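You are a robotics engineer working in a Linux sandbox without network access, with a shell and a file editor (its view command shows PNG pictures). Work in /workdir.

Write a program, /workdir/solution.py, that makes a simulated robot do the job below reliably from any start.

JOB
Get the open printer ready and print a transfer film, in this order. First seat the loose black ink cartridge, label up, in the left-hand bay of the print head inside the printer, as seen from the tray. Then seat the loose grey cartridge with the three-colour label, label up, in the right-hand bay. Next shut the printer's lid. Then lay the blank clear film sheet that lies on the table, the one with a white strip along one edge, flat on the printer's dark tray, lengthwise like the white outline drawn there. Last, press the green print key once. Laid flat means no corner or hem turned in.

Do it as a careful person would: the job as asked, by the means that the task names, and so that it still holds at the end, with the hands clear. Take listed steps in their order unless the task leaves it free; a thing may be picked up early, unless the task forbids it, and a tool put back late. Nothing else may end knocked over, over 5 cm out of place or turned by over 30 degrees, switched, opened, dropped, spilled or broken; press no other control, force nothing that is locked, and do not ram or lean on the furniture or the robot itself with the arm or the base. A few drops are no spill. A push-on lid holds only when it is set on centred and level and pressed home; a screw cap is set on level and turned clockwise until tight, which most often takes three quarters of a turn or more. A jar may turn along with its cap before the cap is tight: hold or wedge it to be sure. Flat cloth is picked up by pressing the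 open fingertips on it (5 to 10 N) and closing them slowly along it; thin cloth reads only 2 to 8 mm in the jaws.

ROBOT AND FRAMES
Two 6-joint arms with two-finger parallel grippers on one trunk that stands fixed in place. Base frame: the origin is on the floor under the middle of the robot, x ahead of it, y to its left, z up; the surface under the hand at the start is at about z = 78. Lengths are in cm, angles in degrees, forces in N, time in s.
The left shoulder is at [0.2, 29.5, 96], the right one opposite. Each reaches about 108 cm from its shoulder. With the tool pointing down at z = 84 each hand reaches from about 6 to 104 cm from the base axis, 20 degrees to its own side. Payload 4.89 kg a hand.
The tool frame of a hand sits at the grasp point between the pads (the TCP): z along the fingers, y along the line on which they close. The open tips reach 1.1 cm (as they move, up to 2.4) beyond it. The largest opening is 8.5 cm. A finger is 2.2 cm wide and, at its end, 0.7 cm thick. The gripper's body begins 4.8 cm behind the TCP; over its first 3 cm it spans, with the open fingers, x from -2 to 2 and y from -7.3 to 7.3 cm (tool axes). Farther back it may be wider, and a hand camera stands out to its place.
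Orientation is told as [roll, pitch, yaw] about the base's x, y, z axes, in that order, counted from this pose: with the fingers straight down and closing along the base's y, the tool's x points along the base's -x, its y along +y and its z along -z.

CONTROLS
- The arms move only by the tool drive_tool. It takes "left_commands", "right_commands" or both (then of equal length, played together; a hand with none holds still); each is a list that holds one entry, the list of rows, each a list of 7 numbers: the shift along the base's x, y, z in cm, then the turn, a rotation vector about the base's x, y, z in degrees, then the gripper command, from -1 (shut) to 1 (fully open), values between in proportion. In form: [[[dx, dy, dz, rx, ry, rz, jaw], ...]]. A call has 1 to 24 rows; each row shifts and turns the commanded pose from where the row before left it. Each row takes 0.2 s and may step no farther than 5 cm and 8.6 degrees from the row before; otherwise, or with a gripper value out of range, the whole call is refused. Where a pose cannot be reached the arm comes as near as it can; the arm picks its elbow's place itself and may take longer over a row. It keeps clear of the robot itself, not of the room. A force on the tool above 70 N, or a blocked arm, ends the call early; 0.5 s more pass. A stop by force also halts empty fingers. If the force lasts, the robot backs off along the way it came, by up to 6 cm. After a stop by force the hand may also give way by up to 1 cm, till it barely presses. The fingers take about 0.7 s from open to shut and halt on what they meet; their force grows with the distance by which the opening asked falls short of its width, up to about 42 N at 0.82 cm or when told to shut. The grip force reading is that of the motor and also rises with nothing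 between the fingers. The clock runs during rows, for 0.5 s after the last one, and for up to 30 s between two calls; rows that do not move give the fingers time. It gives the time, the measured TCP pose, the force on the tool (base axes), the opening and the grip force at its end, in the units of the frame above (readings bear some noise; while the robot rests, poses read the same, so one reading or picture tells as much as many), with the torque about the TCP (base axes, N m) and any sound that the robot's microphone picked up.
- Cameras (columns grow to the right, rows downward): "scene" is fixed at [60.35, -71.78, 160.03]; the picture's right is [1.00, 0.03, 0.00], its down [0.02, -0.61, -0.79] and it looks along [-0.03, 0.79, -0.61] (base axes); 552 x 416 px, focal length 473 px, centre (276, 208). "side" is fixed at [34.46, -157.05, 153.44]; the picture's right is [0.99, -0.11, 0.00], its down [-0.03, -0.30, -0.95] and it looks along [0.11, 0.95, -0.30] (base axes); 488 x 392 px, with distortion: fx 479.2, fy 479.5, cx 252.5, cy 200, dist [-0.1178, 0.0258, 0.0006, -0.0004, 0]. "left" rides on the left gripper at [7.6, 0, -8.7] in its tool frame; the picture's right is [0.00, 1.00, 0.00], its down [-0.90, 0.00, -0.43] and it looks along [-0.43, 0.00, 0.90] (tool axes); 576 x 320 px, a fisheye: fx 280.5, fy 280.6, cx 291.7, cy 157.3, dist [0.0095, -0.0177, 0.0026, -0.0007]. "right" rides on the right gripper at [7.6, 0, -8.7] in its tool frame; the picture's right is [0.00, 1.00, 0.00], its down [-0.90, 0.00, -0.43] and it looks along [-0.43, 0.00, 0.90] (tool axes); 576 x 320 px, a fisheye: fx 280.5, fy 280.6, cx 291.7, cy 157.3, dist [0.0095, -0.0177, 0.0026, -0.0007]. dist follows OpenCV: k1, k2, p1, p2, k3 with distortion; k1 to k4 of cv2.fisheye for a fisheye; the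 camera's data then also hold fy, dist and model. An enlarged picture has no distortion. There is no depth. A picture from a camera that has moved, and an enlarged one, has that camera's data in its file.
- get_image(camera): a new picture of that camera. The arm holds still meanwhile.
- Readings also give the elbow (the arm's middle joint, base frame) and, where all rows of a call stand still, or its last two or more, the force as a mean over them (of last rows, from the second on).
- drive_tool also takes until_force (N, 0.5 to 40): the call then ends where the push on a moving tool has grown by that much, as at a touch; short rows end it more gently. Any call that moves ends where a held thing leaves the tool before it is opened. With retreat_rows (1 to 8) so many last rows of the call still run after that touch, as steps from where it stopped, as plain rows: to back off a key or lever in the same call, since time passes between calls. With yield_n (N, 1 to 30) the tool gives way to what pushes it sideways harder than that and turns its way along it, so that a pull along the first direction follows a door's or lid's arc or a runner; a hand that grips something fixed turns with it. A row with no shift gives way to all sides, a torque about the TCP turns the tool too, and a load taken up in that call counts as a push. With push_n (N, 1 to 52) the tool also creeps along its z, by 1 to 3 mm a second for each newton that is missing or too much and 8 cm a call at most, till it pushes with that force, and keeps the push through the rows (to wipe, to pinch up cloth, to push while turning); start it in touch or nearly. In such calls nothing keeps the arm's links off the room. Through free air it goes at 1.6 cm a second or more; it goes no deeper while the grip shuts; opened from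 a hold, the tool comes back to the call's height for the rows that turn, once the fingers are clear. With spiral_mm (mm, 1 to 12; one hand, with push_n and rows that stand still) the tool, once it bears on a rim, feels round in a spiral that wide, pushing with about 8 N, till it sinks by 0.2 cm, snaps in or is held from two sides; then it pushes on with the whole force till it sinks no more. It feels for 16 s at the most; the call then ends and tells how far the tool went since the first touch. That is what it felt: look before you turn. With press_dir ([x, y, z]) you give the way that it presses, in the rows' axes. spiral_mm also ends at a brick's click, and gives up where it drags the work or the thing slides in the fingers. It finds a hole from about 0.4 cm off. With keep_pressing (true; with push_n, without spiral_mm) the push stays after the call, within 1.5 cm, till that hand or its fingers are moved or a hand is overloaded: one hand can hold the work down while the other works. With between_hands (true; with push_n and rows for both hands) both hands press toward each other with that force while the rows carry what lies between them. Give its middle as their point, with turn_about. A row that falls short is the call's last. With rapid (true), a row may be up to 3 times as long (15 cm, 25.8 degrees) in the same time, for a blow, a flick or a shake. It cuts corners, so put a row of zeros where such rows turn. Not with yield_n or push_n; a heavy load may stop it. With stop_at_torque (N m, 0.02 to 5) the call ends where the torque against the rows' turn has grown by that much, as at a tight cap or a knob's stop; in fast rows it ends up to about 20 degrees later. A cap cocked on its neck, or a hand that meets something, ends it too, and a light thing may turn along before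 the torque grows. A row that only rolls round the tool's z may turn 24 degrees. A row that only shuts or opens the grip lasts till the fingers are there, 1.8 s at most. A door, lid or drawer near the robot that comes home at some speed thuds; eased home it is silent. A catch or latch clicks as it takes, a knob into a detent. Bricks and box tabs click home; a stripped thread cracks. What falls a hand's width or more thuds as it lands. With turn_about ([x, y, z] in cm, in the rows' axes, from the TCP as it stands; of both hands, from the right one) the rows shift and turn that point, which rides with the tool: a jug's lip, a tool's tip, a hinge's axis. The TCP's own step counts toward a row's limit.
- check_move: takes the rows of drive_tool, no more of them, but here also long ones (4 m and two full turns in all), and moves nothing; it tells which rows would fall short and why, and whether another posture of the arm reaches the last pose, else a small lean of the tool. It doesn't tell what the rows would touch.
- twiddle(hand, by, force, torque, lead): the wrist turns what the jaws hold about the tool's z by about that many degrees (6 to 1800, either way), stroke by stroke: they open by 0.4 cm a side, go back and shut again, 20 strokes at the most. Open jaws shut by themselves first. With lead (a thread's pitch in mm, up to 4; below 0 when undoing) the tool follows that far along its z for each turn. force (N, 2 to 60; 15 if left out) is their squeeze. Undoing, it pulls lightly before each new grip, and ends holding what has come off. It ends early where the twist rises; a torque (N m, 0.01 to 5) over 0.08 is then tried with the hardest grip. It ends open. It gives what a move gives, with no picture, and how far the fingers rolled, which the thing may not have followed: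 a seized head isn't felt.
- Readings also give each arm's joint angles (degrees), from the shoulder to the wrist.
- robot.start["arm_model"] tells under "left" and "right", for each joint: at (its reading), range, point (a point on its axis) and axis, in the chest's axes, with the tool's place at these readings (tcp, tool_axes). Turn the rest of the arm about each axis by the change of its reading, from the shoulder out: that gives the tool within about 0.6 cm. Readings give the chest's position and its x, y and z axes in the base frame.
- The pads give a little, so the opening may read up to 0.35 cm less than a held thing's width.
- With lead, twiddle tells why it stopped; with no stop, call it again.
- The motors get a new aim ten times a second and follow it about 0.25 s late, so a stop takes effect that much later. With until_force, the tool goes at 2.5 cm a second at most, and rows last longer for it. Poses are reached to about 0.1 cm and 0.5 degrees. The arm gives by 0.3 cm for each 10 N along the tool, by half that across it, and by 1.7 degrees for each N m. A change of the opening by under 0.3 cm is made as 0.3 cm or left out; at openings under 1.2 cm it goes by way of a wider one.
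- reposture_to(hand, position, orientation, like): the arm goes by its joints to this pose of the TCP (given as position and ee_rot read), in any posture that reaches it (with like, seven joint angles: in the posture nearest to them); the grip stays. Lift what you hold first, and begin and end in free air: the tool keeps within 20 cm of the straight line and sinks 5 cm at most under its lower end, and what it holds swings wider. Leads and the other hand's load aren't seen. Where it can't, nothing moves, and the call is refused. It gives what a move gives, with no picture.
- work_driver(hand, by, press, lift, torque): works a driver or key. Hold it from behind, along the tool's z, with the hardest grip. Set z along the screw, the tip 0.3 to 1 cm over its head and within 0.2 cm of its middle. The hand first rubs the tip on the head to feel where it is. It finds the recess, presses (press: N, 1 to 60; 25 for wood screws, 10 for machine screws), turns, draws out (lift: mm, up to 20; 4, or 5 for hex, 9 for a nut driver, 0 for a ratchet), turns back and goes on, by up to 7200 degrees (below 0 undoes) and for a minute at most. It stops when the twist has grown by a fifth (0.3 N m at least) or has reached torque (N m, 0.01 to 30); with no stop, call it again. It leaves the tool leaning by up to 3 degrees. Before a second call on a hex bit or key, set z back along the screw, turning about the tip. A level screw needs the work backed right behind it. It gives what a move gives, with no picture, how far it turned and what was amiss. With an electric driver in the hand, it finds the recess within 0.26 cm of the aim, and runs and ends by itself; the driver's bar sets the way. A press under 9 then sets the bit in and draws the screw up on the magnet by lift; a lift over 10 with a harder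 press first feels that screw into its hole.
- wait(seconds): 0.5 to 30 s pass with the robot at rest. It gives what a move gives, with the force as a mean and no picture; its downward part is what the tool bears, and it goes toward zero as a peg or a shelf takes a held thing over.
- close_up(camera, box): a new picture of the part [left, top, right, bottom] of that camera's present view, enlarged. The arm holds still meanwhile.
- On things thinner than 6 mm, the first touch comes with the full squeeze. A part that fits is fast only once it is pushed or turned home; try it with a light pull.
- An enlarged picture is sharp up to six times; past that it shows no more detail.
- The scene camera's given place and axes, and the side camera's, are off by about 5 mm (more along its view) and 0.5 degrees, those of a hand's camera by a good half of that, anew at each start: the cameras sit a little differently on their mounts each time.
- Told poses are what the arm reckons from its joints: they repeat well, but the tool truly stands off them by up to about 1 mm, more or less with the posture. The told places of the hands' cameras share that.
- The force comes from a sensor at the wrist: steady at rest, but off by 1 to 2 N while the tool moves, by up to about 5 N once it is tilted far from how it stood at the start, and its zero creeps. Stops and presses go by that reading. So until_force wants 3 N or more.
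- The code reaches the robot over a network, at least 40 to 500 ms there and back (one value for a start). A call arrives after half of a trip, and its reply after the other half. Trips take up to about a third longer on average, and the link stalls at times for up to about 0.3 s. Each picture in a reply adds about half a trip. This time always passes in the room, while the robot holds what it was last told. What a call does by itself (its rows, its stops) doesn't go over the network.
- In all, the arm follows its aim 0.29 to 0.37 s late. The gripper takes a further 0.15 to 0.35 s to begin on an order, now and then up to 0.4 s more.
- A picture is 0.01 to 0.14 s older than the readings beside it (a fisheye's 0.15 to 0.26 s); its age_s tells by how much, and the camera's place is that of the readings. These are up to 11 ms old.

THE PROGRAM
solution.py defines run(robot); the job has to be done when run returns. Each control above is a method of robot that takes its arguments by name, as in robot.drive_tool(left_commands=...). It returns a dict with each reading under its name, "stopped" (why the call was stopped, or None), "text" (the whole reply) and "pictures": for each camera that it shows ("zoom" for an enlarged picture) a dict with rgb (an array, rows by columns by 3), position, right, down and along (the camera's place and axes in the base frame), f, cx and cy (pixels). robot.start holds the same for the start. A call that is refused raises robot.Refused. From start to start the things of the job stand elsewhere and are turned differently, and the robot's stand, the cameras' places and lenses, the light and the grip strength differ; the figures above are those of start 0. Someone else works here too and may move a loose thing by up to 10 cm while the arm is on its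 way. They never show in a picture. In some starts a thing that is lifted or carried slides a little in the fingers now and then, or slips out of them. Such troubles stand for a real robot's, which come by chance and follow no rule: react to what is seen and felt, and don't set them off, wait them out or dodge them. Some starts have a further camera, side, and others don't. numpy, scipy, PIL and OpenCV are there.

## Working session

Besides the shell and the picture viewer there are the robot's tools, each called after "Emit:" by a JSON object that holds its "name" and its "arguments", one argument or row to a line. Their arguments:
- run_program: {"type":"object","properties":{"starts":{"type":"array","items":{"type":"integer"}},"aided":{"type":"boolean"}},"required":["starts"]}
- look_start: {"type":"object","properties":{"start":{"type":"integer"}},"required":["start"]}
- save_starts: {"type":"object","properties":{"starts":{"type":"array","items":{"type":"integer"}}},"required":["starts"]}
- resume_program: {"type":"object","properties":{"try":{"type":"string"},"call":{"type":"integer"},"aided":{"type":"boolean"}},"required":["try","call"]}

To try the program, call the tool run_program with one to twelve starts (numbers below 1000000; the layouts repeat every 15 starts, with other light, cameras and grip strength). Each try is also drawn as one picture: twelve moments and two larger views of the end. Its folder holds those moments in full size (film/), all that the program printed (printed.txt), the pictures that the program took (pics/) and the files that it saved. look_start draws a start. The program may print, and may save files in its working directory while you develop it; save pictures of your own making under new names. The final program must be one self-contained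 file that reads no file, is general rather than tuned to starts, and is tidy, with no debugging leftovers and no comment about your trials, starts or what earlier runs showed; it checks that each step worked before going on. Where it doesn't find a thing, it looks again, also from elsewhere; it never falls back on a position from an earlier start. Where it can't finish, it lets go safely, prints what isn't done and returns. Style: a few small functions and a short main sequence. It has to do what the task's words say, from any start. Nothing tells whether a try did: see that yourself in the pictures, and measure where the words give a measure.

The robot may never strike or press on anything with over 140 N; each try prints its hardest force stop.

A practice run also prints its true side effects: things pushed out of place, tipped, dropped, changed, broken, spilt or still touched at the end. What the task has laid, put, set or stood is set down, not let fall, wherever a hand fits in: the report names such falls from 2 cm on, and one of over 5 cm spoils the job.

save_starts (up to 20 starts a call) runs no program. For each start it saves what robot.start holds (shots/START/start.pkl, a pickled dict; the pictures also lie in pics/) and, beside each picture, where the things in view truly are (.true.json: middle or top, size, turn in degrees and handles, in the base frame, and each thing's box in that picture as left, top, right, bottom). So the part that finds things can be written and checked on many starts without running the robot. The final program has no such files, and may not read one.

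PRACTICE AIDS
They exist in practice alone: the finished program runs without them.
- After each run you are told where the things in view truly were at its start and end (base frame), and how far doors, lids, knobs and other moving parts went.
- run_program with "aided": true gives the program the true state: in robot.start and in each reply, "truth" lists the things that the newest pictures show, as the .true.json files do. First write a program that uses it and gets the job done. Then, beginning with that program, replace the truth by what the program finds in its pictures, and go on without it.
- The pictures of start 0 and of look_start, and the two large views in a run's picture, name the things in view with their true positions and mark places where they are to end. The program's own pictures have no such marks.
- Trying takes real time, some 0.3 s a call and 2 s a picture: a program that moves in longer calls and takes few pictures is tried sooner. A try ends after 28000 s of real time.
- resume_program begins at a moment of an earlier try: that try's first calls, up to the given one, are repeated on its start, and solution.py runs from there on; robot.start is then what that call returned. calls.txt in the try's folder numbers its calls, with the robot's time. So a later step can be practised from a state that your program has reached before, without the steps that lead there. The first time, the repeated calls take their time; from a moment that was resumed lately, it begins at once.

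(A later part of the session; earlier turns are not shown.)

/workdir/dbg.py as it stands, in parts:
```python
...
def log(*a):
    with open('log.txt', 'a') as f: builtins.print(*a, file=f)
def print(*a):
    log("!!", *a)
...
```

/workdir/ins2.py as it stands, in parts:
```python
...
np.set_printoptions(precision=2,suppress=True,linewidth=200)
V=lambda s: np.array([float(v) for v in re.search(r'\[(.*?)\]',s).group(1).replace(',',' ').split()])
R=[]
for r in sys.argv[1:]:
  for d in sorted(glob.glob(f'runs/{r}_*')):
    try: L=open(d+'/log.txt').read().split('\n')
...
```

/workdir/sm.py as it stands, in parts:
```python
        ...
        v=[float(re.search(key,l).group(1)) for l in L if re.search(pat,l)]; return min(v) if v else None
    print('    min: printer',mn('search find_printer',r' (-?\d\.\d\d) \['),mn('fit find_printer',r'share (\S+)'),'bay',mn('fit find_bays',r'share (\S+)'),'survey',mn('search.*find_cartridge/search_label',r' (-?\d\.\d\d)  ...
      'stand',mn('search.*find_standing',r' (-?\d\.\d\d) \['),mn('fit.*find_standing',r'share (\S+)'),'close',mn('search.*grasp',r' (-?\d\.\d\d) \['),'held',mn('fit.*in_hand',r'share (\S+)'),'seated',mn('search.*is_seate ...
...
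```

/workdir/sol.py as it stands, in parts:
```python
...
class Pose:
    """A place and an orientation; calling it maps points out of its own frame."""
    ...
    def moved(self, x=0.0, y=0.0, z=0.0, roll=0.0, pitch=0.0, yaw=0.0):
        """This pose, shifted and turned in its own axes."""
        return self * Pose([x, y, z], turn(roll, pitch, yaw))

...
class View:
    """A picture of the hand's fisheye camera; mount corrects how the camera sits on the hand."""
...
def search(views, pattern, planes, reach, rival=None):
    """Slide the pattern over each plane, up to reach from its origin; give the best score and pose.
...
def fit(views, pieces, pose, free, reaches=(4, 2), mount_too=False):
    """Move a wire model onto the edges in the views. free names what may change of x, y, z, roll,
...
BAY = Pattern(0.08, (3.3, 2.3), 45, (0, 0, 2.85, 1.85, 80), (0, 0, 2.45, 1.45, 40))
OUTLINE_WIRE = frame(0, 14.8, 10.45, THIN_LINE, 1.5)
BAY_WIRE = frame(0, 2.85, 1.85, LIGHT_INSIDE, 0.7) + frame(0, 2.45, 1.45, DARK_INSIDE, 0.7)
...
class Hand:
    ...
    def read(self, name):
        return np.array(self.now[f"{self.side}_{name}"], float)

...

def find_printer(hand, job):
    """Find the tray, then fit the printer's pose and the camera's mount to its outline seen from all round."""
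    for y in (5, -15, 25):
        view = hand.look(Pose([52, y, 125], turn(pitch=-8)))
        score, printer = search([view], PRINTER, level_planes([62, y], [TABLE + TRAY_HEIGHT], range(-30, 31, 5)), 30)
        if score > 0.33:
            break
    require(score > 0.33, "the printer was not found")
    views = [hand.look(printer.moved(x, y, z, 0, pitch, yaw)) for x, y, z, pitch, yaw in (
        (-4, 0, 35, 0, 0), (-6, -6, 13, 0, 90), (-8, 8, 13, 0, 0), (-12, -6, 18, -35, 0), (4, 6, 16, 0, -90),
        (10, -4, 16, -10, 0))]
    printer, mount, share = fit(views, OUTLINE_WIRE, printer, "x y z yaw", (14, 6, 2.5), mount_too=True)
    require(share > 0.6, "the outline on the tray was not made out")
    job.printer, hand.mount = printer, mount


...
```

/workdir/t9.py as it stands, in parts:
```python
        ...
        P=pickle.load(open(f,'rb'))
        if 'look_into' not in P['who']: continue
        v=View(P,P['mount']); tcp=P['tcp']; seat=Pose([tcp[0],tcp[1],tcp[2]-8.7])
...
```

Emit:
{"name": "run_program", "arguments": {
  "starts": [45,47,51],
  "aided": true
}}

```text
start 45: the program ran to its end; ended at 683 s after 333 calls; force stops 0; side effects: none; picture: runs/031_start45/film.png
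truly, at the start (base frame, cm): black ink cartridge middle [42.1, 19.0, 80.9], turned -81.0 degrees; black cartridge bay top [84.8, 13.0, 84.0], turned -90.0 degrees; colour ink cartridge middle [29.2, 29.9, 80.9], turned -143.0 degrees; colour cartridge bay top [84.8, 6.0, 84.0], turned -90.0 degrees; printer lid middle [96.0, -1.0, 101.8], turned to 105.0 degrees (shut 0.0, open 105.0); blank film middle [30.0, -1.0, 78.0], its own corners [[40.5, -15.8, 78.0], [19.5, -15.8, 78.0], [19.5, 13.8, 78.0], [40.5, 13.8, 78.0]], 100% lying open; printer tray top [63.5, -1.0, 81.5], turned -90.0 degrees; print key middle [57.0, -18.2, 83.1], slid to -0.0 (shut 0.0, open 0.2); plant spray bottle trigger middle [71.4, 27.0, 96.0], turned to -0.0 degrees (shut 0.0, open 20.0)
truly, at the end (base frame, cm): black ink cartridge middle [84.8, 12.9, 86.9], turned -90.0 degrees; black cartridge bay top [84.8, 13.0, 84.0], turned -90.0 degrees; colour ink cartridge middle [84.8, 5.9, 86.9], turned -90.0 degrees; colour cartridge bay top [84.8, 6.0, 84.0], turned -90.0 degrees; printer lid middle [85.4, -1.0, 92.4], turned to -0.0 degrees (shut 0.0, open 105.0); blank film middle [63.5, -1.0, 81.7], its own corners [[48.7, -11.5, 81.5], [48.8, 9.5, 81.5], [78.4, 9.5, 81.6], [78.4, -11.5, 81.5]], 100% lying open; printer tray top [63.6, -1.0, 81.5], turned -90.0 degrees; print key middle [57.0, -18.2, 83.1], slid to -0.0 (shut 0.0, open 0.2); printer tray middle [63.6, -1.0, 81.1], slid to 0.07 (shut 0.0, open 34.8); power key middle [50.0, -18.2, 83.1], slid to -0.0 (shut 0.0, open 0.2); clean key middle [64.0, -18.2, 83.1], slid to -0.0 (shut 0.0, open 0.2); plant spray bottle trigger middle [71.4, 27.0, 96.0], turned to -0.0 degrees (shut 0.0, open 20.0); plant spray bottle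 middle [74.5, 27.0, 89.2], turned 0.0 degrees; print head middle [86.8, 9.5, 84.7], slid to 0.04 (shut 0.0, open 21.0); dryer switch middle [60.5, -35.5, 83.6], turned to -11.0 degrees (shut -11.0, open 11.0); craft dryer middle [61.5, -35.5, 80.6], turned -90.0 degrees
truly, parts that move: printer lid turns from 0 (shut) to 105 (open) degrees: 105 at the start, -0 to 105 on the way, -0 at the end; print key slides from 0 (shut) to 2 (open) mm: -0 at the start, -0 to 1.3 on the way, -0 at the end; plant spray bottle trigger turns from 0 (shut) to 20 (open) degrees: -0 at the start, -0 to -0 on the way, -0 at the end; printer tray slides from 0 (shut) to 348 (open) mm: 0 at the start, 0 to 273.1 on the way, 0.7 at the end; clean key slides from 0 (shut) to 2 (open) mm: -0 at the start, -0 to -0 on the way, -0 at the end; power key slides from 0 (shut) to 2 (open) mm: -0 at the start, -0 to -0 on the way, -0 at the end; print head slides from 0 (shut) to 210 (open) mm: 0 at the start, 0 to 209.8 on the way, 0.4 at the end; dryer switch turns from -11 (shut) to 11 (open) degrees: -11 at the start, -11 to -11 on the way, -11 at the end

start 47: the program ran to its end; ended at 886 s after 457 calls; force stops 0; side effects: none; picture: runs/031_start47/film.png
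truly, at the start (base frame, cm): black ink cartridge middle [40.1, 35.0, 80.9], turned -22.0 degrees; black cartridge bay top [84.8, 13.0, 84.0], turned -90.0 degrees; colour ink cartridge middle [36.1, 16.7, 80.9], turned -33.0 degrees; colour cartridge bay top [84.8, 6.0, 84.0], turned -90.0 degrees; printer lid middle [96.0, -1.0, 101.8], turned to 105.0 degrees (shut 0.0, open 105.0); blank film middle [30.0, -1.0, 78.0], its own corners [[40.5, -15.9, 78.0], [19.5, -15.9, 78.0], [19.5, 13.8, 78.0], [40.5, 13.8, 78.0]], 100% lying open; printer tray top [63.5, -1.0, 81.5], turned -90.0 degrees; print key middle [57.0, -18.3, 83.1], slid to -0.0 (shut 0.0, open 0.2); plant spray bottle trigger middle [71.4, 27.0, 96.0], turned to -0.0 degrees (shut 0.0, open 20.0); lamp arm middle [90.3, 38.7, 122.6], turned to 0.0 degrees (shut 0.0, open 80.0); power key middle [50.0, -18.3, 83.1], slid to -0.0 (shut 0.0, open 0.2); round brush middle [74.3, 35.8, 88.9], turned -17.0 degrees
truly, at the end (base frame, cm): black ink cartridge middle [84.9, 13.0, 86.9], turned -90.0 degrees; colour ink cartridge middle [84.9, 6.0, 86.9], turned -90.0 degrees; colour cartridge bay top [84.8, 5.9, 84.0], turned -90.0 degrees; printer lid middle [85.4, -1.0, 92.4], turned to -0.0 degrees (shut 0.0, open 105.0); blank film middle [63.4, -1.1, 81.5], its own corners [[48.7, -11.7, 81.5], [48.5, 9.3, 81.5], [78.2, 9.6, 81.5], [78.4, -11.4, 81.5]], 100% lying open; printer tray top [63.6, -1.0, 81.5], turned -90.0 degrees; print key middle [57.0, -18.3, 83.1], slid to -0.0 (shut 0.0, open 0.2); printer tray middle [63.6, -1.0, 81.1], slid to 0.08 (shut 0.0, open 34.8); power key middle [50.0, -18.3, 83.1], slid to -0.0 (shut 0.0, open 0.2); clean key middle [64.0, -18.3, 83.1], slid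 to -0.0 (shut 0.0, open 0.2); plant spray bottle trigger middle [71.4, 27.0, 96.0], turned to -0.0 degrees (shut 0.0, open 20.0); print head middle [86.8, 9.4, 84.7], slid to 0.04 (shut 0.0, open 21.0); plant spray bottle middle [74.5, 27.0, 89.2], turned 0.0 degrees; dryer switch middle [60.5, -35.5, 83.6], turned to -11.0 degrees (shut -11.0, open 11.0); craft dryer middle [61.5, -35.5, 80.6], turned -90.0 degrees
truly, parts that move: printer lid turns from 0 (shut) to 105 (open) degrees: 105 at the start, -0 to 105 on the way, -0 at the end; print key slides from 0 (shut) to 2 (open) mm: -0 at the start, -0 to 1.4 on the way, -0 at the end; plant spray bottle trigger turns from 0 (shut) to 20 (open) degrees: -0 at the start, -0 to -0 on the way, -0 at the end; lamp arm turns from 0 (shut) to 80 (open) degrees: 0 at the start, 0 to 0 on the way, 0 at the end; power key slides from 0 (shut) to 2 (open) mm: -0 at the start, -0 to -0 on the way, -0 at the end; printer tray slides from 0 (shut) to 348 (open) mm: 0 at the start, 0 to 275.9 on the way, 0.8 at the end; clean key slides from 0 (shut) to 2 (open) mm: -0 at the start, -0 to -0 on the way, -0 at the end; print head slides from 0 (shut) to 210 (open) mm: 0 at the start, 0 to 209.7 on the way, 0.4 at the end

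start 51: the program ran to its end; ended at 1882 s after 844 calls; force stops 1, the hardest at 74 N; side effects: none; picture: runs/031_start51/film.png
truly, at the start (base frame, cm): black ink cartridge middle [33.1, 25.5, 80.9], turned 137.0 degrees; black cartridge bay top [84.8, 18.0, 84.0], turned -90.0 degrees; colour ink cartridge middle [25.5, 25.1, 80.9], turned 134.0 degrees; colour cartridge bay top [84.8, 11.0, 84.0], turned -90.0 degrees; printer lid middle [96.0, 4.0, 101.8], turned to 105.0 degrees (shut 0.0, open 105.0); blank film middle [30.0, 4.0, 78.0], its own corners [[40.5, -10.9, 78.0], [19.5, -10.9, 78.0], [19.5, 18.8, 78.0], [40.5, 18.8, 78.0]], 100% lying open; printer tray top [63.5, 4.0, 81.5], turned -90.0 degrees; print key middle [57.0, -13.3, 83.1], slid to -0.0 (shut 0.0, open 0.2); plant spray bottle trigger middle [71.4, 32.0, 96.0], turned to -0.0 degrees (shut 0.0, open 20.0)
truly, at the end (base frame, cm): black ink cartridge middle [84.7, 17.9, 86.9], turned -90.0 degrees; colour ink cartridge middle [84.7, 11.0, 86.9], turned -90.0 degrees; colour cartridge bay top [84.8, 10.9, 84.0], turned -90.0 degrees; printer lid middle [85.4, 4.0, 92.4], turned to -0.0 degrees (shut 0.0, open 105.0); blank film middle [63.5, 3.8, 81.5], its own corners [[48.6, -6.6, 81.5], [48.7, 14.4, 81.5], [78.4, 14.3, 81.5], [78.3, -6.7, 81.5]], 100% lying open; printer tray top [63.6, 4.0, 81.5], turned -90.0 degrees; print key middle [57.0, -13.3, 83.1], slid to -0.0 (shut 0.0, open 0.2); printer tray middle [63.6, 4.0, 81.1], slid to 0.07 (shut 0.0, open 34.8); power key middle [50.0, -13.3, 83.1], slid to -0.0 (shut 0.0, open 0.2); clean key middle [64.0, -13.3, 83.1], slid to -0.0 (shut 0.0, open 0.2); plant spray bottle trigger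 middle [71.4, 32.0, 96.0], turned to -0.0 degrees (shut 0.0, open 20.0); plant spray bottle middle [74.5, 32.0, 89.2], turned 0.0 degrees; print head middle [86.8, 14.4, 84.7], slid to 0.04 (shut 0.0, open 21.0); dryer switch middle [60.5, -30.5, 83.6], turned to -11.0 degrees (shut -11.0, open 11.0); craft dryer middle [61.5, -30.5, 80.6], turned -90.0 degrees
truly, parts that move: printer lid turns from 0 (shut) to 105 (open) degrees: 105 at the start, -0 to 105 on the way, -0 at the end; print key slides from 0 (shut) to 2 (open) mm: -0 at the start, -0 to 1.5 on the way, -0 at the end; plant spray bottle trigger turns from 0 (shut) to 20 (open) degrees: -0 at the start, -0 to -0 on the way, -0 at the end; printer tray slides from 0 (shut) to 348 (open) mm: 0 at the start, 0 to 278.4 on the way, 0.7 at the end; clean key slides from 0 (shut) to 2 (open) mm: -0 at the start, -0 to -0 on the way, -0 at the end; power key slides from 0 (shut) to 2 (open) mm: -0 at the start, -0 to -0 on the way, -0 at the end; print head slides from 0 (shut) to 210 (open) mm: 0 at the start, 0 to 209.8 on the way, 0.4 at the end; dryer switch turns from -11 (shut) to 11 (open) degrees: -11 at the start, -11 to -11 on the way, -11 at the end
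```

```bash
cd /workdir && cp sol.py sol_031.py; python sm.py 031 | sed -E 's/stopped in row [0-9]+ \(left hand\)://; s/; the commanded pose.*//' | cut -c1-230 | grep -v "injected" | sed -n '/start51/,$p' | head -70
```

```text
== runs/031_start51
      fit seat_cartridge/find_cartridge/find_standing [33.25 25.72 83.76] [   0.      0.   -133.47] share 1.00 
      then ["  PIC 15 seat_cartridge/carry_to_bay/carry_to_bay/grasp ('black ', [33.1, 25.5, 80.9], 137.0, 0) ('colour', [25.5, 25.1, 80.9], 134.0, 0) ('blank ', [30.0, 4.0, 78.0], None, None)"]
    seat_cartridge/carry_to_bay/carry_to_bay/go/toward t 121.9 [80.67, 13.9, 98.76] [-0.2, 2.2, -0.3] F [0.3, -0.1, -0.2] w 0.0 j7 10.5  the held thing left the tool
    !! seat_cartridge: the hand was stopped:  the held thing left the tool
      then ["  PIC 21 seat_cartridge/is_seated ('black ', [59.3, 9.0, 82.8], 124.0, 90) ('colour', [25.5, 25.1, 80.9], 134.0, 0) ('blank ', [30.0, 4.0, 78.0], None, None)"]
    seat_cartridge/put_aside/grip t 342.7 [55.45, 7.2, 86.67] [0.0, 30.2, -0.3] F [0.2, -0.4, -0.5] w 8.51 j7 16.0 
    !! seat_cartridge: the hand was stopped:  the held thing left the tool
      then ["  PIC 38 seat_cartridge/is_seated ('black ', [53.7, 8.1, 82.8], -110.0, 90) ('colour', [25.5, 25.1, 80.9], 134.0, 0) ('blank ', [30.0, 4.0, 78.0], None, None)"]
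    seat_cartridge/put_aside/grip t 442.8 [55.42, 7.17, 86.42] [-0.2, 0.1, -0.1] F [0.3, -0.2, 0.2] w 8.47 j7 22.2 
    !! seat_cartridge: the hand was stopped:  the held thing left the tool
      then ["  PIC 46 seat_cartridge/is_seated ('black ', [55.6, 6.6, 82.8], -69.0, 90) ('colour', [25.5, 25.1, 80.9], 134.0, 0) ('blank ', [30.0, 4.0, 78.0], None, None)"]
      fit seat_cartridge/find_cartridge/find_standing [55.63 10.95 87.25] [  0.     0.   179.69] share 0.99 
      then ["  PIC 60 seat_cartridge/carry_to_bay/carry_to_bay/grasp ('black ', [55.5, 10.8, 84.4], 90.0, 0) ('colour', [25.5, 25.1, 80.9], 134.0, 0) ('blank ', [30.0, 4.0, 78.0], None, None)"]
    seat_cartridge/carry_to_bay/carry_to_bay/go/toward t 644.8 [68.34, 9.72, 91.23] [-0.2, 1.2, -58.4] F [0.5, -0.4, 0.2] w 0.0 j7 -41.8  the held thing left the tool
    !! seat_cartridge: the hand was stopped:  the held thing left the tool
      then ["  PIC 63 seat_cartridge/is_seated ('black ', [66.3, 10.6, 84.4], -165.0, 0) ('colour', [25.5, 25.1, 80.9], 134.0, 0) ('blank ', [30.0, 4.0, 78.0], None, None)"]
      fit seat_cartridge/find_cartridge/find_standing [25.65 25.32 83.79] [   0.     0.  -136.2] share 0.99 
      then ["  PIC 85 seat_cartridge/carry_to_bay/carry_to_bay/grasp ('black ', [84.8, 18.0, 86.9], -91.0, 0) ('colour', [25.5, 25.1, 80.9], 134.0, 0) ('blank ', [30.0, 4.0, 78.0], None, None)"]
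    seat_cartridge/put_aside/grip t 882.3 [55.57, 7.11, 87.29] [0.0, 1.0, -0.2] F [0.6, 0.0, 0.3] w 8.47 j7 22.0 
    !! seat_cartridge: the colour cartridge did not go into its bay
      then ["  PIC 93 seat_cartridge/is_seated ('black ', [84.8, 17.4, 86.9], -91.0, 0) ('colour', [55.4, 7.2, 84.4], -90.0, 0) ('blank ', [30.0, 4.0, 78.0], None, None)"]
      fit seat_cartridge/find_cartridge/find_standing [55.41  7.36 87.23] [ 0.    0.   -0.45] share 0.95 
      then ["  PIC 100 seat_cartridge/carry_to_bay/carry_to_bay/grasp ('black ', [84.8, 17.4, 86.9], -91.0, 0) ('colour', [55.4, 7.2, 84.4], -90.0, 0) ('blank ', [30.0, 4.0, 78.0], None, None)"]
    seat_cartridge/carry_to_bay/carry_to_bay/go/toward t 964.2 [71.38, 8.55, 91.15] [0.0, 1.1, -0.6] F [1.0, -0.6, -0.1] w 0.0 j7 15.9  the held thing left the tool
    !! seat_cartridge: the hand was stopped:  the held thing left the tool
      then ["  PIC 104 seat_cartridge/is_seated ('black ', [84.8, 17.4, 86.9], -91.0, 0) ('colour', [64.5, 10.5, 82.8], 66.0, 90) ('blank ', [30.0, 4.0, 78.0], None, None)"]
    seat_cartridge/carry_to_bay/carry_to_bay/go/toward t 1147.6 [56.28, 10.79, 90.89] [-0.1, 0.0, -0.4] F [0.2, 0.4, 0.1] w 0.0 j7 18.3  the held thing left the tool
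    !! seat_cartridge: the hand was stopped:  the held thing left the tool
      then ["  PIC 122 seat_cartridge/is_seated ('black ', [84.8, 17.4, 86.9], -91.0, 0) ('colour', [57.3, 12.2, 84.4], -118.0, 0) ('blank ', [30.0, 4.0, 78.0], None, None)"]
    seat_cartridge/carry_to_bay/carry_to_bay/go/toward t 1219.9 [71.39, 9.48, 91.23] [-0.1, 1.1, -5.5] F [0.2, -0.3, 0.4] w 0.0 j7 10.3  the held thing left the tool
    !! seat_cartridge: the hand was stopped:  the held thing left the tool
      then ["  PIC 132 seat_cartridge/is_seated ('black ', [84.8, 17.4, 86.9], -91.0, 0) ('colour', [61.9, 11.0, 84.4], -69.0, 0) ('blank ', [30.0, 4.0, 78.0], None, None)"]
    seat_cartridge/carry_to_bay/carry_to_bay/go/toward t 1301.9 [69.85, 9.76, 91.05] [0.0, 1.0, 7.8] F [0.0, 0.1, 0.2] w 0.0 j7 23.6  the held thing left the tool
    !! seat_cartridge: the hand was stopped:  the held thing left the tool
      then ["  PIC 142 seat_cartridge/is_seated ('black ', [84.8, 17.4, 86.9], -91.0, 0) ('colour', [63.3, 9.8, 84.4], -73.0, 0) ('blank ', [30.0, 4.0, 78.0], None, None)"]
    seat_cartridge/carry_to_bay/carry_to_bay/go/toward t 1379.0 [63.64, 9.77, 91.12] [0.1, 1.1, 17.4] F [0.2, 0.0, 0.0] w 0.0 j7 34.6  the held thing left the tool
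    !! seat_cartridge: the hand was stopped:  the held thing left the tool
      then ["  PIC 151 seat_cartridge/is_seated ('black ', [84.8, 17.4, 86.9], -91.0, 0) ('colour', [63.0, 9.8, 84.4], -73.0, 0) ('blank ', [30.0, 4.0, 78.0], None, None)"]
    seat_cartridge/carry_to_bay/carry_to_bay/go/toward t 1455.7 [73.86, 8.91, 91.45] [0.2, 2.5, 1.2] F [0.1, -0.1, 0.6] w 0.0 j7 16.8  the held thing left the tool
    !! seat_cartridge: the hand was stopped:  the held thing left the tool
      then ["  PIC 161 seat_cartridge/is_seated ('black ', [84.8, 17.4, 86.9], -91.0, 0) ('colour', [67.1, 12.7, 82.8], -79.0, 90) ('blank ', [30.0, 4.0, 78.0], None, None)"]
    shut_lid/go/toward t 1696.1 [85.38, 16.04, 107.9] [0.4, -18.1, -0.5] F [-5.0, 1.2, 6.8] w 0.0 j7 8.9  the force on the tool passed its limit at 74 N (the readings are from after the stop); the commande
    !! shut_lid: the hand was stopped:  the force on the tool passed its limit at 74 N (the readings are 
      then ["  PIC 184 lay_film/find_film/see_strip ('black ', [84.7, 18.0, 86.9], -89.0, 0) ('colour', [84.7, 11.1, 86.9], -90.0, 0) ('blank ', [30.0, 4.0, 78.0], None, None)"]
    min: printer 0.49 0.82 bay None survey None stand 0.31 0.35 close 0.61 held 0.28 seated 0.19 strip 0.97 0.98 0.86 slides 1
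```

View /workdir/runs/031_start51/film.png

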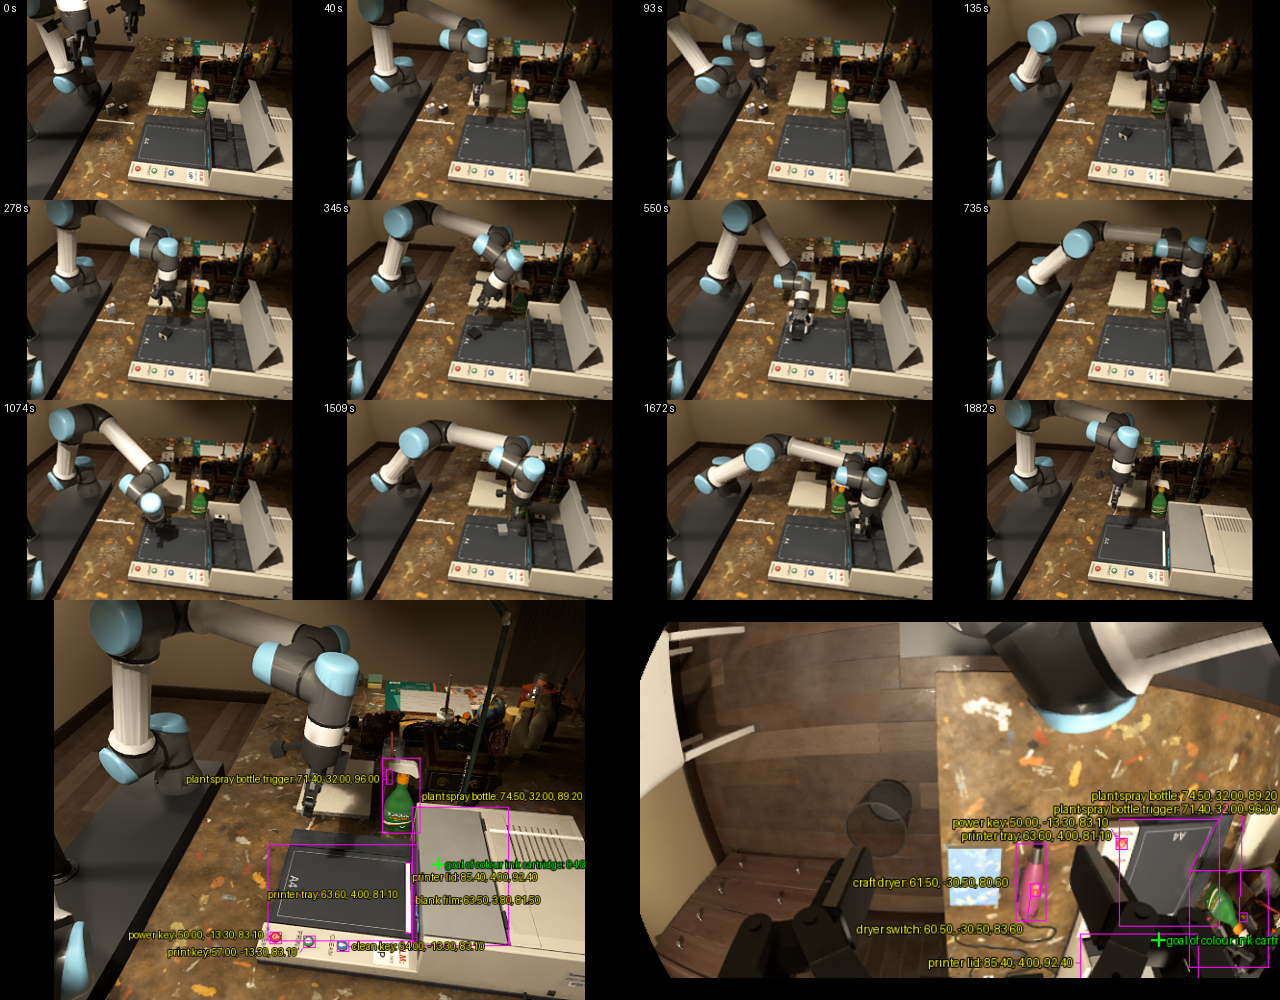

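```bash
cd /workdir && grep -E "^shut_lid|back_off" runs/031_start51/log.txt | sed -n '/^shut_lid/,$p' | sed -E 's/stopped in row ([0-9]+) \(left hand\):/r\1/; s/; the commanded pose.*//' | cut -c1-200 | head -48; echo; grep -h "^shut_lid" runs/026_start51/log.txt | cut -c1-130 | head -12
```

```text
shut_lid/go/toward t 1682.6 [73.48, 16.13, 116.05] [0.1, -54.7, -0.6] F [1.8, 0.0, 1.4] w 0.0 j7 7.8 
shut_lid/go/toward t 1684.6 [95.45, 16.04, 115.47] [0.2, -55.2, -0.4] F [2.0, 0.7, 1.4] w 0.0 j7 5.6 
shut_lid/go/toward t 1686.1 [99.58, 15.87, 110.97] [0.1, -55.2, -0.3] F [1.6, 0.2, 1.7] w 0.0 j7 5.3 
shut_lid/go/toward t 1687.3 [98.88, 15.97, 109.83] [-0.9, -54.8, 0.5] F [2.5, 0.4, 1.3] w 0.0 j7 5.8 
shut_lid/go/toward t 1688.8 [96.13, 16.04, 110.33] [0.1, -48.2, -0.3] F [3.7, 0.6, 4.4] w 0.0 j7 6.3 
shut_lid/go/toward t 1690.4 [93.47, 16.05, 110.69] [0.0, -41.7, -0.1] F [1.5, 1.0, 11.9] w 0.0 j7 7.2 
shut_lid/go/toward t 1691.9 [90.76, 16.04, 110.45] [0.4, -34.0, -0.5] F [-2.2, 3.4, 24.4] w 0.0 j7 7.8 
shut_lid/go/toward t 1693.5 [88.05, 16.07, 109.49] [-0.2, -26.9, -0.2] F [-15.2, 4.9, 38.7] w 0.0 j7 8.4 
shut_lid/go/toward t 1695.0 [85.64, 16.06, 108.11] [0.1, -19.7, -0.4] F [-33.9, 7.9, 55.4] w 0.0 j7 8.8 
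shut_lid/go/toward t 1696.1 [85.38, 16.04, 107.9] [0.4, -18.1, -0.5] F [-5.0, 1.2, 6.8] w 0.0 j7 8.9 r3 the force on the tool passed its limit at 74 N (the readings are from after the stop); the comma
back_off/rise/toward t 1697.2 [85.51, 16.05, 110.58] [0.3, -18.2, -0.5] F [0.6, 0.2, 0.4] w 0.0 j7 8.9  stops so far: 1, the hardest at 74 N
back_off/grip t 1699.2 [85.51, 16.05, 110.58] [0.3, -18.3, -0.5] F [0.9, 0.2, 0.5] w 8.51 j7 8.9  stops so far: 1, the hardest at 74 N
back_off/toward t 1701.5 [55.43, 9.16, 103.91] [0.1, -0.3, -0.3] F [0.4, 0.3, 0.2] w 8.51 j7 20.3  stops so far: 1, the hardest at 74 N
shut_lid/go/toward t 1703.9 [73.57, 16.16, 116.04] [-0.4, -54.6, -0.2] F [1.6, 0.1, 1.3] w 0.0 j7 8.0  stops so far: 1, the hardest at 74 N
shut_lid/go/toward t 1705.8 [95.47, 15.91, 115.46] [0.4, -54.8, -0.5] F [1.6, 0.6, 1.2] w 0.0 j7 5.6  stops so far: 1, the hardest at 74 N
shut_lid/go/toward t 1707.4 [99.63, 16.0, 111.06] [-0.4, -55.3, 0.1] F [1.6, 0.3, 1.2] w 0.0 j7 5.5  stops so far: 1, the hardest at 74 N
shut_lid/go/toward t 1708.5 [98.72, 16.01, 109.74] [0.4, -55.3, -0.6] F [2.5, 0.7, 1.6] w 0.0 j7 5.2  stops so far: 1, the hardest at 74 N
shut_lid/go/toward t 1710.1 [96.2, 16.06, 110.21] [-0.5, -48.0, 0.1] F [1.9, 0.7, 1.1] w 0.0 j7 6.5  stops so far: 1, the hardest at 74 N
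shut_lid/go/toward t 1711.6 [93.5, 15.97, 110.24] [0.5, -40.7, -0.5] F [1.7, 0.5, 0.7] w 0.0 j7 7.1  stops so far: 1, the hardest at 74 N
shut_lid/go/toward t 1713.2 [90.94, 16.01, 109.54] [-0.2, -34.1, -0.1] F [1.5, 0.4, 0.8] w 0.0 j7 8.0  stops so far: 1, the hardest at 74 N
shut_lid/go/toward t 1714.7 [88.52, 15.97, 108.64] [-0.1, -27.1, -0.2] F [1.3, 0.5, 0.5] w 0.0 j7 8.6  stops so far: 1, the hardest at 74 N
shut_lid/go/toward t 1716.3 [86.12, 16.08, 107.1] [0.4, -20.0, -0.4] F [0.8, 0.0, 1.1] w 0.0 j7 8.9  stops so far: 1, the hardest at 74 N
shut_lid/go/toward t 1717.8 [84.12, 16.02, 105.08] [-0.3, -12.7, -0.2] F [0.9, 0.0, 0.6] w 0.0 j7 9.1  stops so far: 1, the hardest at 74 N
shut_lid/go/toward t 1718.9 [84.15, 16.03, 110.15] [-0.3, -12.7, -0.2] F [0.7, -0.1, 0.8] w 0.0 j7 9.1  stops so far: 1, the hardest at 74 N
shut_lid/go/toward t 1724.3 [71.34, 9.23, 113.03] [45.3, 0.1, -90.4] F [1.3, 0.5, 1.6] w 6.04 j7 -75.3  stops so far: 1, the hardest at 74 N
shut_lid/go/toward t 1725.6 [77.44, 4.02, 108.99] [44.7, 0.0, -90.3] F [1.8, 0.6, 2.2] w 6.04 j7 -73.3  stops so far: 1, the hardest at 74 N
shut_lid/go/toward t 1728.3 [81.06, 4.09, 105.6] [44.8, 0.0, -90.3] F [1.7, 0.2, 1.2] w 6.04 j7 -74.3  stops so far: 1, the hardest at 74 N
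shut_lid/grip t 1729.9 [81.03, 4.09, 105.59] [44.7, 0.0, -90.3] F [0.2, 0.4, 0.7] w 1.63 j7 -74.3  stops so far: 1, the hardest at 74 N
shut_lid/touch/toward t 1732.4 [79.07, 4.13, 103.14] [55.2, -0.2, -90.0] F [2.0, 0.6, 1.0] w 1.6 j7 -75.9  stops so far: 1, the hardest at 74 N
shut_lid/touch/toward t 1735.0 [77.6, 4.05, 100.21] [64.8, 0.0, -90.5] F [2.6, 0.6, 1.3] w 1.6 j7 -79.2  stops so far: 1, the hardest at 74 N
shut_lid/touch/toward t 1737.3 [76.69, 4.05, 97.26] [72.3, 0.2, -90.3] F [2.8, 0.8, 1.6] w 1.6 j7 -81.9  stops so far: 1, the hardest at 74 N
shut_lid/touch/toward t 1739.2 [76.4, 4.01, 95.0] [72.0, -0.3, -90.3] F [2.2, 0.9, 0.8] w 1.63 j7 -81.3  stops so far: 1, the hardest at 74 N
shut_lid/touch/toward t 1744.2 [76.4, 3.98, 92.94] [72.0, -0.3, -90.3] F [2.4, 0.5, 0.9] w 1.6 j7 -81.3  stops so far: 1, the hardest at 74 N
shut_lid/grip t 1745.9 [76.4, 3.97, 92.94] [71.9, 0.2, -90.3] F [2.9, 0.2, 1.7] w 3.51 j7 -81.7  stops so far: 1, the hardest at 74 N
shut_lid/go/toward t 1747.1 [72.35, 4.19, 94.59] [72.0, -0.3, -90.3] F [3.1, 0.5, 1.2] w 3.51 j7 -80.7  stops so far: 1, the hardest at 74 N
shut_lid/go/toward t 1754.0 [68.31, 4.14, 106.98] [0.2, -24.9, -0.3] F [0.7, 0.4, 0.8] w 0.0 j7 21.7  stops so far: 1, the hardest at 74 N
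shut_lid/go/toward t 1755.5 [81.4, 8.07, 102.08] [-0.2, -24.9, -0.2] F [0.8, 0.1, 1.5] w 0.0 j7 15.2  stops so far: 1, the hardest at 74 N
shut_lid/touch/toward t 1760.0 [81.43, 8.05, 95.52] [-0.2, -25.0, -0.2] F [1.0, 0.2, 2.4] w 0.0 j7 15.2 r18 the force on the tool changed by as much as was asked
shut_lid/go/toward t 1761.2 [81.42, 8.05, 100.43] [-0.2, -25.0, -0.2] F [1.5, 0.1, 0.6] w 0.0 j7 15.2  stops so far: 1, the hardest at 74 N
shut_lid/go/toward t 1763.3 [55.45, 9.22, 104.05] [0.3, -0.4, -0.5] F [0.4, 0.2, -0.3] w 8.51 j7 20.2  stops so far: 1, the hardest at 74 N

shut_lid/go/toward t 520.0 [73.42, 16.19, 115.67] [0.0, -54.5, 0.0] F [2.1, 0.0, 1.4] w 0.0 j7 8.3 
shut_lid/go/toward t 522.0 [95.41, 16.06, 115.16] [0.5, -54.8, -0.3] F [2.1, 0.0, 1.6] w 0.0 j7 5.7 
shut_lid/go/toward t 523.5 [99.72, 15.99, 110.64] [-0.1, -55.3, -0.3] F [2.1, 0.7, 1.2] w 0.0 j7 5.2 
shut_lid/go/toward t 524.6 [98.66, 16.09, 109.47] [-0.2, -55.0, 0.3] F [2.3, 0.0, 1.1] w 0.0 j7 5.7 
shut_lid/go/toward t 526.2 [96.15, 16.05, 110.05] [-0.1, -48.2, -0.1] F [3.7, 0.2, 4.4] w 0.0 j7 6.4 
shut_lid/go/toward t 527.7 [93.51, 16.07, 109.61] [-0.2, -40.9, 0.0] F [2.2, 0.1, 1.4] w 0.0 j7 7.4 
shut_lid/go/toward t 529.3 [90.89, 16.04, 109.21] [0.0, -34.0, -0.1] F [2.0, 0.0, 0.7] w 0.0 j7 8.1 
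shut_lid/go/toward t 530.8 [88.54, 16.07, 108.3] [-0.1, -26.8, -0.1] F [2.0, -0.1, 0.8] w 0.0 j7 8.6 
shut_lid/go/toward t 532.4 [86.12, 16.06, 106.72] [-0.1, -20.3, -0.1] F [1.4, 0.3, 0.9] w 0.0 j7 9.0 
shut_lid/go/toward t 533.9 [84.09, 16.14, 104.78] [0.4, -12.8, -0.3] F [0.9, 0.0, 0.3] w 0.0 j7 9.2 
shut_lid/go/toward t 535.1 [84.09, 16.09, 109.77] [0.4, -12.8, -0.3] F [0.4, -0.2, 0.6] w 0.0 j7 9.2 
shut_lid/go/toward t 540.2 [71.49, 9.11, 112.62] [44.9, 0.0, -90.2] F [1.9, 0.2, 1.4] w 6.0 j7 -75.0 
```

```bash
cd /workdir && cat > t10.py <<'E'
import sys,pickle,glob,re,numpy as np
from sol import *
np.set_printoptions(precision=2,suppress=True,linewidth=220)
V=lambda s,k=0: np.array([float(v) for v in re.findall(r'\[(.*?)\]',s)[k].replace(',',' ').split()])
A=[];B=[]
for d in sorted(sum([glob.glob(f'runs/{r}_*') for r in sys.argv[1:]],[])):
    try: L=open(d+'/log.txt').read().split('\n')
    except: continue
    fl=[l for l in L if l.startswith('  fit find_printer')]
    lid=[l for l in L if l.startswith('shut_lid/go')][3:10]
    if not fl or not lid: continue
    p=V(fl[0]); true=np.array([round((p[0]-3.5)/5)*5+3.5,round(p[1]),81.5])
    Ps=[pickle.load(open(f,'rb')) for f in sorted(glob.glob(d+'/*.pkl'))[:24]]
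    views=[View(P,np.zeros(6)) for P in Ps if P['who'].startswith('find_printer')][-6:]
    s=V([l for l in L if l.startswith('  search find_printer')][-1]); 
    out=[]
    for free in ("x y z yaw","x y yaw"):
        pr,mount,share=fit(views,OUTLINE_WIRE,Pose(s),free,(14,6,2.5),mount_too=True)
        P=[P for P in Ps if 'look_into' in P['who'] or 'is_seated' in P['who']][0]
        y=7 if 'look_into' in P['who'] else 14
        v=View(P,mount); _,rim=search([v],BAY,[pr.moved(21.3,y,5)],2); rim,_,sh=fit([v],BAY_WIRE,rim,"x y",(3,2))
        out.append([*(pr.at-true),share,*(rim.at-true-[21.3,y,5])[:2]])
    A.append(out)
    print(d[5:].ljust(12),np.array(out[0]),np.array(out[1]),'lid F',np.array([np.linalg.norm(V(l,2)) for l in lid]).round().astype(int))
A=np.array(A); print(A.mean(0)); print(A.std(0))
E
python t10.py 021 022 026 027 029 030 031
```

```text
021_start25  [ 0.1  -0.15  0.15  0.81  0.05 -0.11] [ 0.1  -0.15  0.    0.81  0.08 -0.11] lid F [2 7 3 1 2 1 1]
021_start32  [-0.1  -0.21  0.15  0.79 -0.12 -0.16] [-0.1  -0.21  0.    0.79 -0.12 -0.16] lid F [4 6 2 2 3 3 2]
021_start33  [-0.21 -0.04  0.15  0.8  -0.23  0.  ] [-0.21 -0.04  0.    0.79 -0.24  0.  ] lid F [2 3 1 1 1 1 0]
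021_start34  [-0.14  0.09 -0.08  0.79 -0.19  0.11] [-0.14  0.09  0.    0.79 -0.21  0.11] lid F [2 5 1 1 1 1 1]
021_start35  [-0.05  0.09  0.07  0.82 -0.1   0.14] [-0.05  0.09  0.    0.82 -0.09  0.14] lid F [4 6 2 3 2 1 1]
021_start37  [-0.09  0.21  0.21  0.81 -0.06  0.26] [-0.08  0.21  0.    0.81 -0.07  0.26] lid F [3 6 3 2 1 1 1]
021_start38  [-0.1   0.01  0.19  0.8  -0.11  0.03] [-0.09  0.    0.    0.79 -0.12  0.02] lid F [2 3 1 1 1 1 1]
021_start39  [ 0.13 -0.18  0.15  0.8   0.12 -0.17] [ 0.13 -0.18  0.    0.8   0.11 -0.16] lid F [2 5 3 2 2 2 1]
021_start40  [-0.18 -0.05  0.38  0.8  -0.26  0.01] [-0.17 -0.05  0.    0.78 -0.2   0.  ] lid F [2 3 2 1 1 1 1]
021_start41  [-0.13 -0.13  0.12  0.82 -0.15 -0.1 ] [-0.12 -0.13  0.    0.82 -0.16 -0.1 ] lid F [3 5 2 2 1 1 0]
021_start42  [ 0.12 -0.17 -0.08  0.8   0.1  -0.14] [ 0.12 -0.17  0.    0.8   0.1  -0.14] lid F [4 7 4 3 3 2 1]
026_start43  [ 0.17 -0.05  0.28  0.81  0.08 -0.01] [ 0.18 -0.05  0.    0.8   0.14 -0.01] lid F [3 2 2 1 2 1 1]
026_start44  [-0.11 -0.15  0.06  0.81 -0.14 -0.12] [-0.11 -0.15  0.    0.81 -0.14 -0.12] lid F [1 3 2 1 1 1 1]
026_start45  [-0.35  0.05 -0.25  0.82 -0.34  0.05] [-0.36  0.05  0.    0.82 -0.34  0.04] lid F [5 2 3 3 2 1 2]
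026_start46  [ 0.22 -0.06  0.03  0.81  0.19  0.02] [ 0.22 -0.05  0.    0.81  0.19  0.02] lid F [2 4 1 2 1 1 1]
026_start47  [-0.14 -0.17  0.02  0.8  -0.15 -0.14] [-0.14 -0.17  0.    0.8  -0.15 -0.14] lid F [2 1 3 2 1 1 1]
026_start48  [-0.08  0.02  0.23  0.81 -0.11  0.07] [-0.08  0.02  0.    0.81 -0.12  0.06] lid F [4 5 3 2 2 1 1]
026_start49  [0.11 0.1  0.09 0.81 0.09 0.13] [0.11 0.1  0.   0.81 0.11 0.13] lid F [5 7 5 4 3 3 2]
026_start50  [ 0.17 -0.1  -0.09  0.8   0.15 -0.01] [ 0.17 -0.1   0.    0.8   0.14 -0.01] lid F [2 5 2 2 2 1 1]
026_start51  [-0.06  0.13  0.12  0.81 -0.06  0.12] [-0.06  0.13  0.    0.81 -0.07  0.12] lid F [3 6 3 2 2 2 1]
026_start52  [0.29 0.09 0.15 0.82 0.26 0.15] [0.29 0.09 0.   0.82 0.25 0.15] lid F [2 5 1 2 1 1 1]
026_start53  [0.08 0.   0.05 0.82 0.05 0.02] [0.08 0.   0.   0.82 0.06 0.02] lid F [2 5 2 2 2 1 1]
026_start54  [ 0.05 -0.3   0.17  0.8   0.03 -0.3 ] [ 0.05 -0.3   0.    0.8   0.03 -0.3 ] lid F [3 5 2 2 2 1 1]
027_start13  [-0.09 -0.15  0.12  0.81 -0.14 -0.13] [-0.09 -0.15  0.    0.81 -0.12 -0.13] lid F [3 3 3 2 2 1 1]
027_start28  [-0.1  -0.04 -0.04  0.81 -0.13  0.01] [-0.1  -0.03  0.    0.81 -0.13  0.01] lid F [4 3 3 3 2 2 1]
027_start43  [ 0.18 -0.07  0.1   0.8   0.12 -0.03] [ 0.18 -0.07  0.    0.8   0.14 -0.03] lid F [3 3 1 1 1 1 1]
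029_start55  [-0.1   0.07 -0.05  0.82 -0.09  0.08] [-0.1   0.07  0.    0.82 -0.1   0.08] lid F [2 5 2 1 2 2 2]
029_start58  [-0.18  0.05  0.19  0.82 -0.22  0.08] [-0.18  0.05  0.    0.82 -0.18  0.08] lid F [4 3 3 3 2 2 1]
030_start45  [-0.33  0.05 -0.24  0.82 -0.35  0.03] [-0.34  0.05  0.    0.82 -0.34  0.03] lid F [6 3 5 4 3 3 3]
030_start47  [-0.11 -0.17  0.06  0.8  -0.1  -0.15] [-0.11 -0.17  0.    0.8  -0.1  -0.15] lid F [3 3 2 2 2 1 2]
030_start49  [0.1  0.1  0.04 0.81 0.08 0.13] [0.1  0.1  0.   0.81 0.09 0.13] lid F [5 8 5 4 3 2 3]
030_start51  [-0.06  0.14  0.02  0.81 -0.08  0.15] [-0.06  0.14  0.    0.81 -0.09  0.15] lid F [3 5 4 2 2 2 1]
030_start55  [-0.09  0.07  0.16  0.8  -0.11  0.07] [-0.09  0.07  0.    0.8  -0.1   0.07] lid F [3 5 2 3 2 2 3]
030_start58  [-0.17  0.06  0.11  0.82 -0.21  0.06] [-0.17  0.06  0.    0.82 -0.19  0.06] lid F [4 3 3 3 3 2 2]
031_start45  [-0.35  0.05 -0.17  0.82 -0.37  0.04] [-0.35  0.05  0.    0.82 -0.36  0.05] lid F [5 2 4 3 2 2 1]
031_start47  [-0.12 -0.19  0.01  0.79 -0.14 -0.16] [-0.12 -0.19  0.    0.8  -0.14 -0.16] lid F [3 2 2 3 2 2 2]
031_start51  [-0.07  0.14  0.48  0.82 -0.07  0.14] [-0.06  0.14  0.    0.79 -0.08  0.14] lid F [ 3  6 12 25 42 65  9]
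[[-0.05 -0.02  0.08  0.81 -0.07  0.  ]
 [-0.05 -0.02  0.    0.81 -0.07  0.  ]]
[[0.15 0.12 0.15 0.01 0.15 0.12]
 [0.16 0.12 0.   0.01 0.15 0.12]]
```

```bash
cd /workdir && cat > t11.py <<'E'
import sys,glob,re,numpy as np
np.set_printoptions(precision=2,suppress=True,linewidth=220)
V=lambda s,k=0: np.array([float(v) for v in re.findall(r'\[(.*?)\]',s)[k].replace(',',' ').split()])
R=[]
for d in sorted(sum([glob.glob(f'runs/{r}_*') for r in sys.argv[1:]],[]),key=lambda d:int(d.split('start')[1])):
    try: L=open(d+'/log.txt').read().split('\n')
    except: continue
    fl=[l for l in L if l.startswith('  fit find_printer')]
    lid=[l for l in L if l.startswith('shut_lid/go')][3:10]
    t=[l for l in L if l.startswith('shut_lid/touch') and 'w 0.0' in l]
    k=[l for l in L if l.startswith('press_print/touch')]
    f=[l for l in L if 'carry_film/grip' in l]
    if not (fl and t and k): continue
    r=[V(fl[0])[2]-81.5,V(t[-1])[2]-95.5,V(k[-1])[2]-85.4,V(f[0])[2]-79]
    R.append(r); print(d[5:].ljust(12),np.array(r),np.array([V(l,2)[[0,2]] for l in lid[:3]]).ravel())
R=np.array(R); print(R.mean(0),R.std(0)); print(np.corrcoef(R.T))
E
python t11.py 021 022 026 027 029 030 031
```

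```text
027_start13  [0.12 0.13 0.31 0.23] [ 1.4 -1.8  2.4  0.6  2.1 -1.8]
021_start25  [0.15 0.17 0.33 0.27] [-0.2  1.4  3.3  5.8  1.1  2.7]
027_start28  [-0.04  0.07  0.27  0.17] [-3.4 -2.4 -1.9  1.2 -1.8 -2. ]
021_start32  [0.15 0.11 0.3  0.21] [2.5 1.9 3.2 4.5 1.9 1.3]
021_start33  [0.15 0.05 0.26 0.16] [-0.2 -1.2  2.   1.9  0.5 -0.8]
021_start35  [0.07 0.21 0.38 0.23] [-0.1  1.3  2.1  4.5  0.2  0.4]
021_start37  [0.21 0.22 0.4  0.27] [ 0.4 -0.9  2.6  3.7  1.3 -0.4]
021_start38  [0.19 0.13 0.32 0.22] [-1.4  0.8  1.2  3.1  0.3  0.2]
021_start39  [0.15 0.15 0.28 0.21] [1.4 1.7 3.2 4.  2.5 1.8]
021_start40  [0.38 0.11 0.27 0.3 ] [-0.1 -1.6  1.6  1.9 -0.3 -1.6]
021_start41  [0.12 0.15 0.34 0.21] [ 2.1 -1.3  3.7  3.4  1.7 -0.8]
021_start42  [-0.08  0.15  0.32  0.21] [-2.   2.1 -0.2  5.7 -1.8  1.9]
026_start43  [0.28 0.12 0.29 0.19] [-0.1 -1.9  1.3  1.4 -0.4 -1.3]
027_start43  [0.1  0.11 0.27 0.13] [-0.7 -1.2  1.1  1.5  0.7 -0.5]
026_start44  [0.06 0.13 0.34 0.21] [0.6 0.7 2.  2.5 1.2 1.3]
026_start45  [-0.25  0.02  0.22  0.14] [-0.2 -4.8  0.9 -1.8  0.2 -3. ]
030_start45  [-0.24 -0.02  0.2   0.11] [-1.1 -4.9  0.2 -2.2 -1.2 -4.1]
031_start45  [-0.17  0.    0.2   0.27] [-0.8 -4.4  0.8 -0.9  0.2 -2.7]
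026_start46  [0.03 0.23 0.38 0.34] [-0.8  0.8  0.7  3.8  0.4  0.5]
026_start47  [0.02 0.11 0.28 0.22] [-1.  -1.7  0.2  1.  -1.7 -1.5]
030_start47  [0.06 0.11 0.28 0.31] [-1.2 -2.4  0.9  1.9 -0.7 -1.8]
031_start47  [0.01 0.1  0.29 0.3 ] [-1.1 -2.4  0.9  0.6  0.1 -1.7]
026_start48  [0.23 0.18 0.37 0.21] [ 2.3 -2.4  3.8  0.8  2.2 -1.2]
026_start49  [0.09 0.19 0.37 0.23] [4.3 2.3 4.9 4.7 4.1 2.1]
030_start49  [0.04 0.18 0.32 0.25] [5.1 1.7 6.1 5.4 4.4 2. ]
026_start50  [-0.09  0.13  0.3   0.22] [-0.9  2.1  1.   5.  -0.2  1.6]
026_start51  [0.12 0.01 0.19 0.15] [2.3 1.1 3.7 4.4 2.2 1.4]
030_start51  [0.02 0.01 0.2  0.14] [2.5 1.2 3.1 4.5 2.8 2.2]
031_start51  [0.48 0.02 0.17 0.16] [ 2.5  1.3  3.7  4.4  1.5 11.9]
026_start52  [0.15 0.13 0.3  0.32] [ 0.1  0.1  2.1  3.5  0.6 -0.4]
026_start53  [0.05 0.13 0.3  0.33] [ 1.4 -0.8  3.8  2.4  1.4 -1. ]
026_start54  [0.17 0.14 0.28 0.3 ] [0.  1.8 1.5 4.2 1.1 1.2]
029_start55  [-0.05  0.15  0.31  0.31] [-0.7  0.4  1.2  4.3 -0.5  0.3]
030_start55  [0.16 0.16 0.35 0.18] [-0.7  1.   1.4  3.7 -0.2  1.2]
029_start58  [0.19 0.13 0.28 0.22] [-0.8 -3.3  0.8  1.1 -1.3 -1.9]
030_start58  [0.11 0.1  0.3  0.2 ] [-0.7 -2.5  0.7  0.4  0.1 -2.2]
[0.09 0.12 0.29 0.23] [0.15 0.06 0.06 0.06]
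[[1.   0.27 0.15 0.1 ]
 [0.27 1.   0.94 0.54]
 [0.15 0.94 1.   0.44]
 [0.1  0.54 0.44 1.  ]]
```

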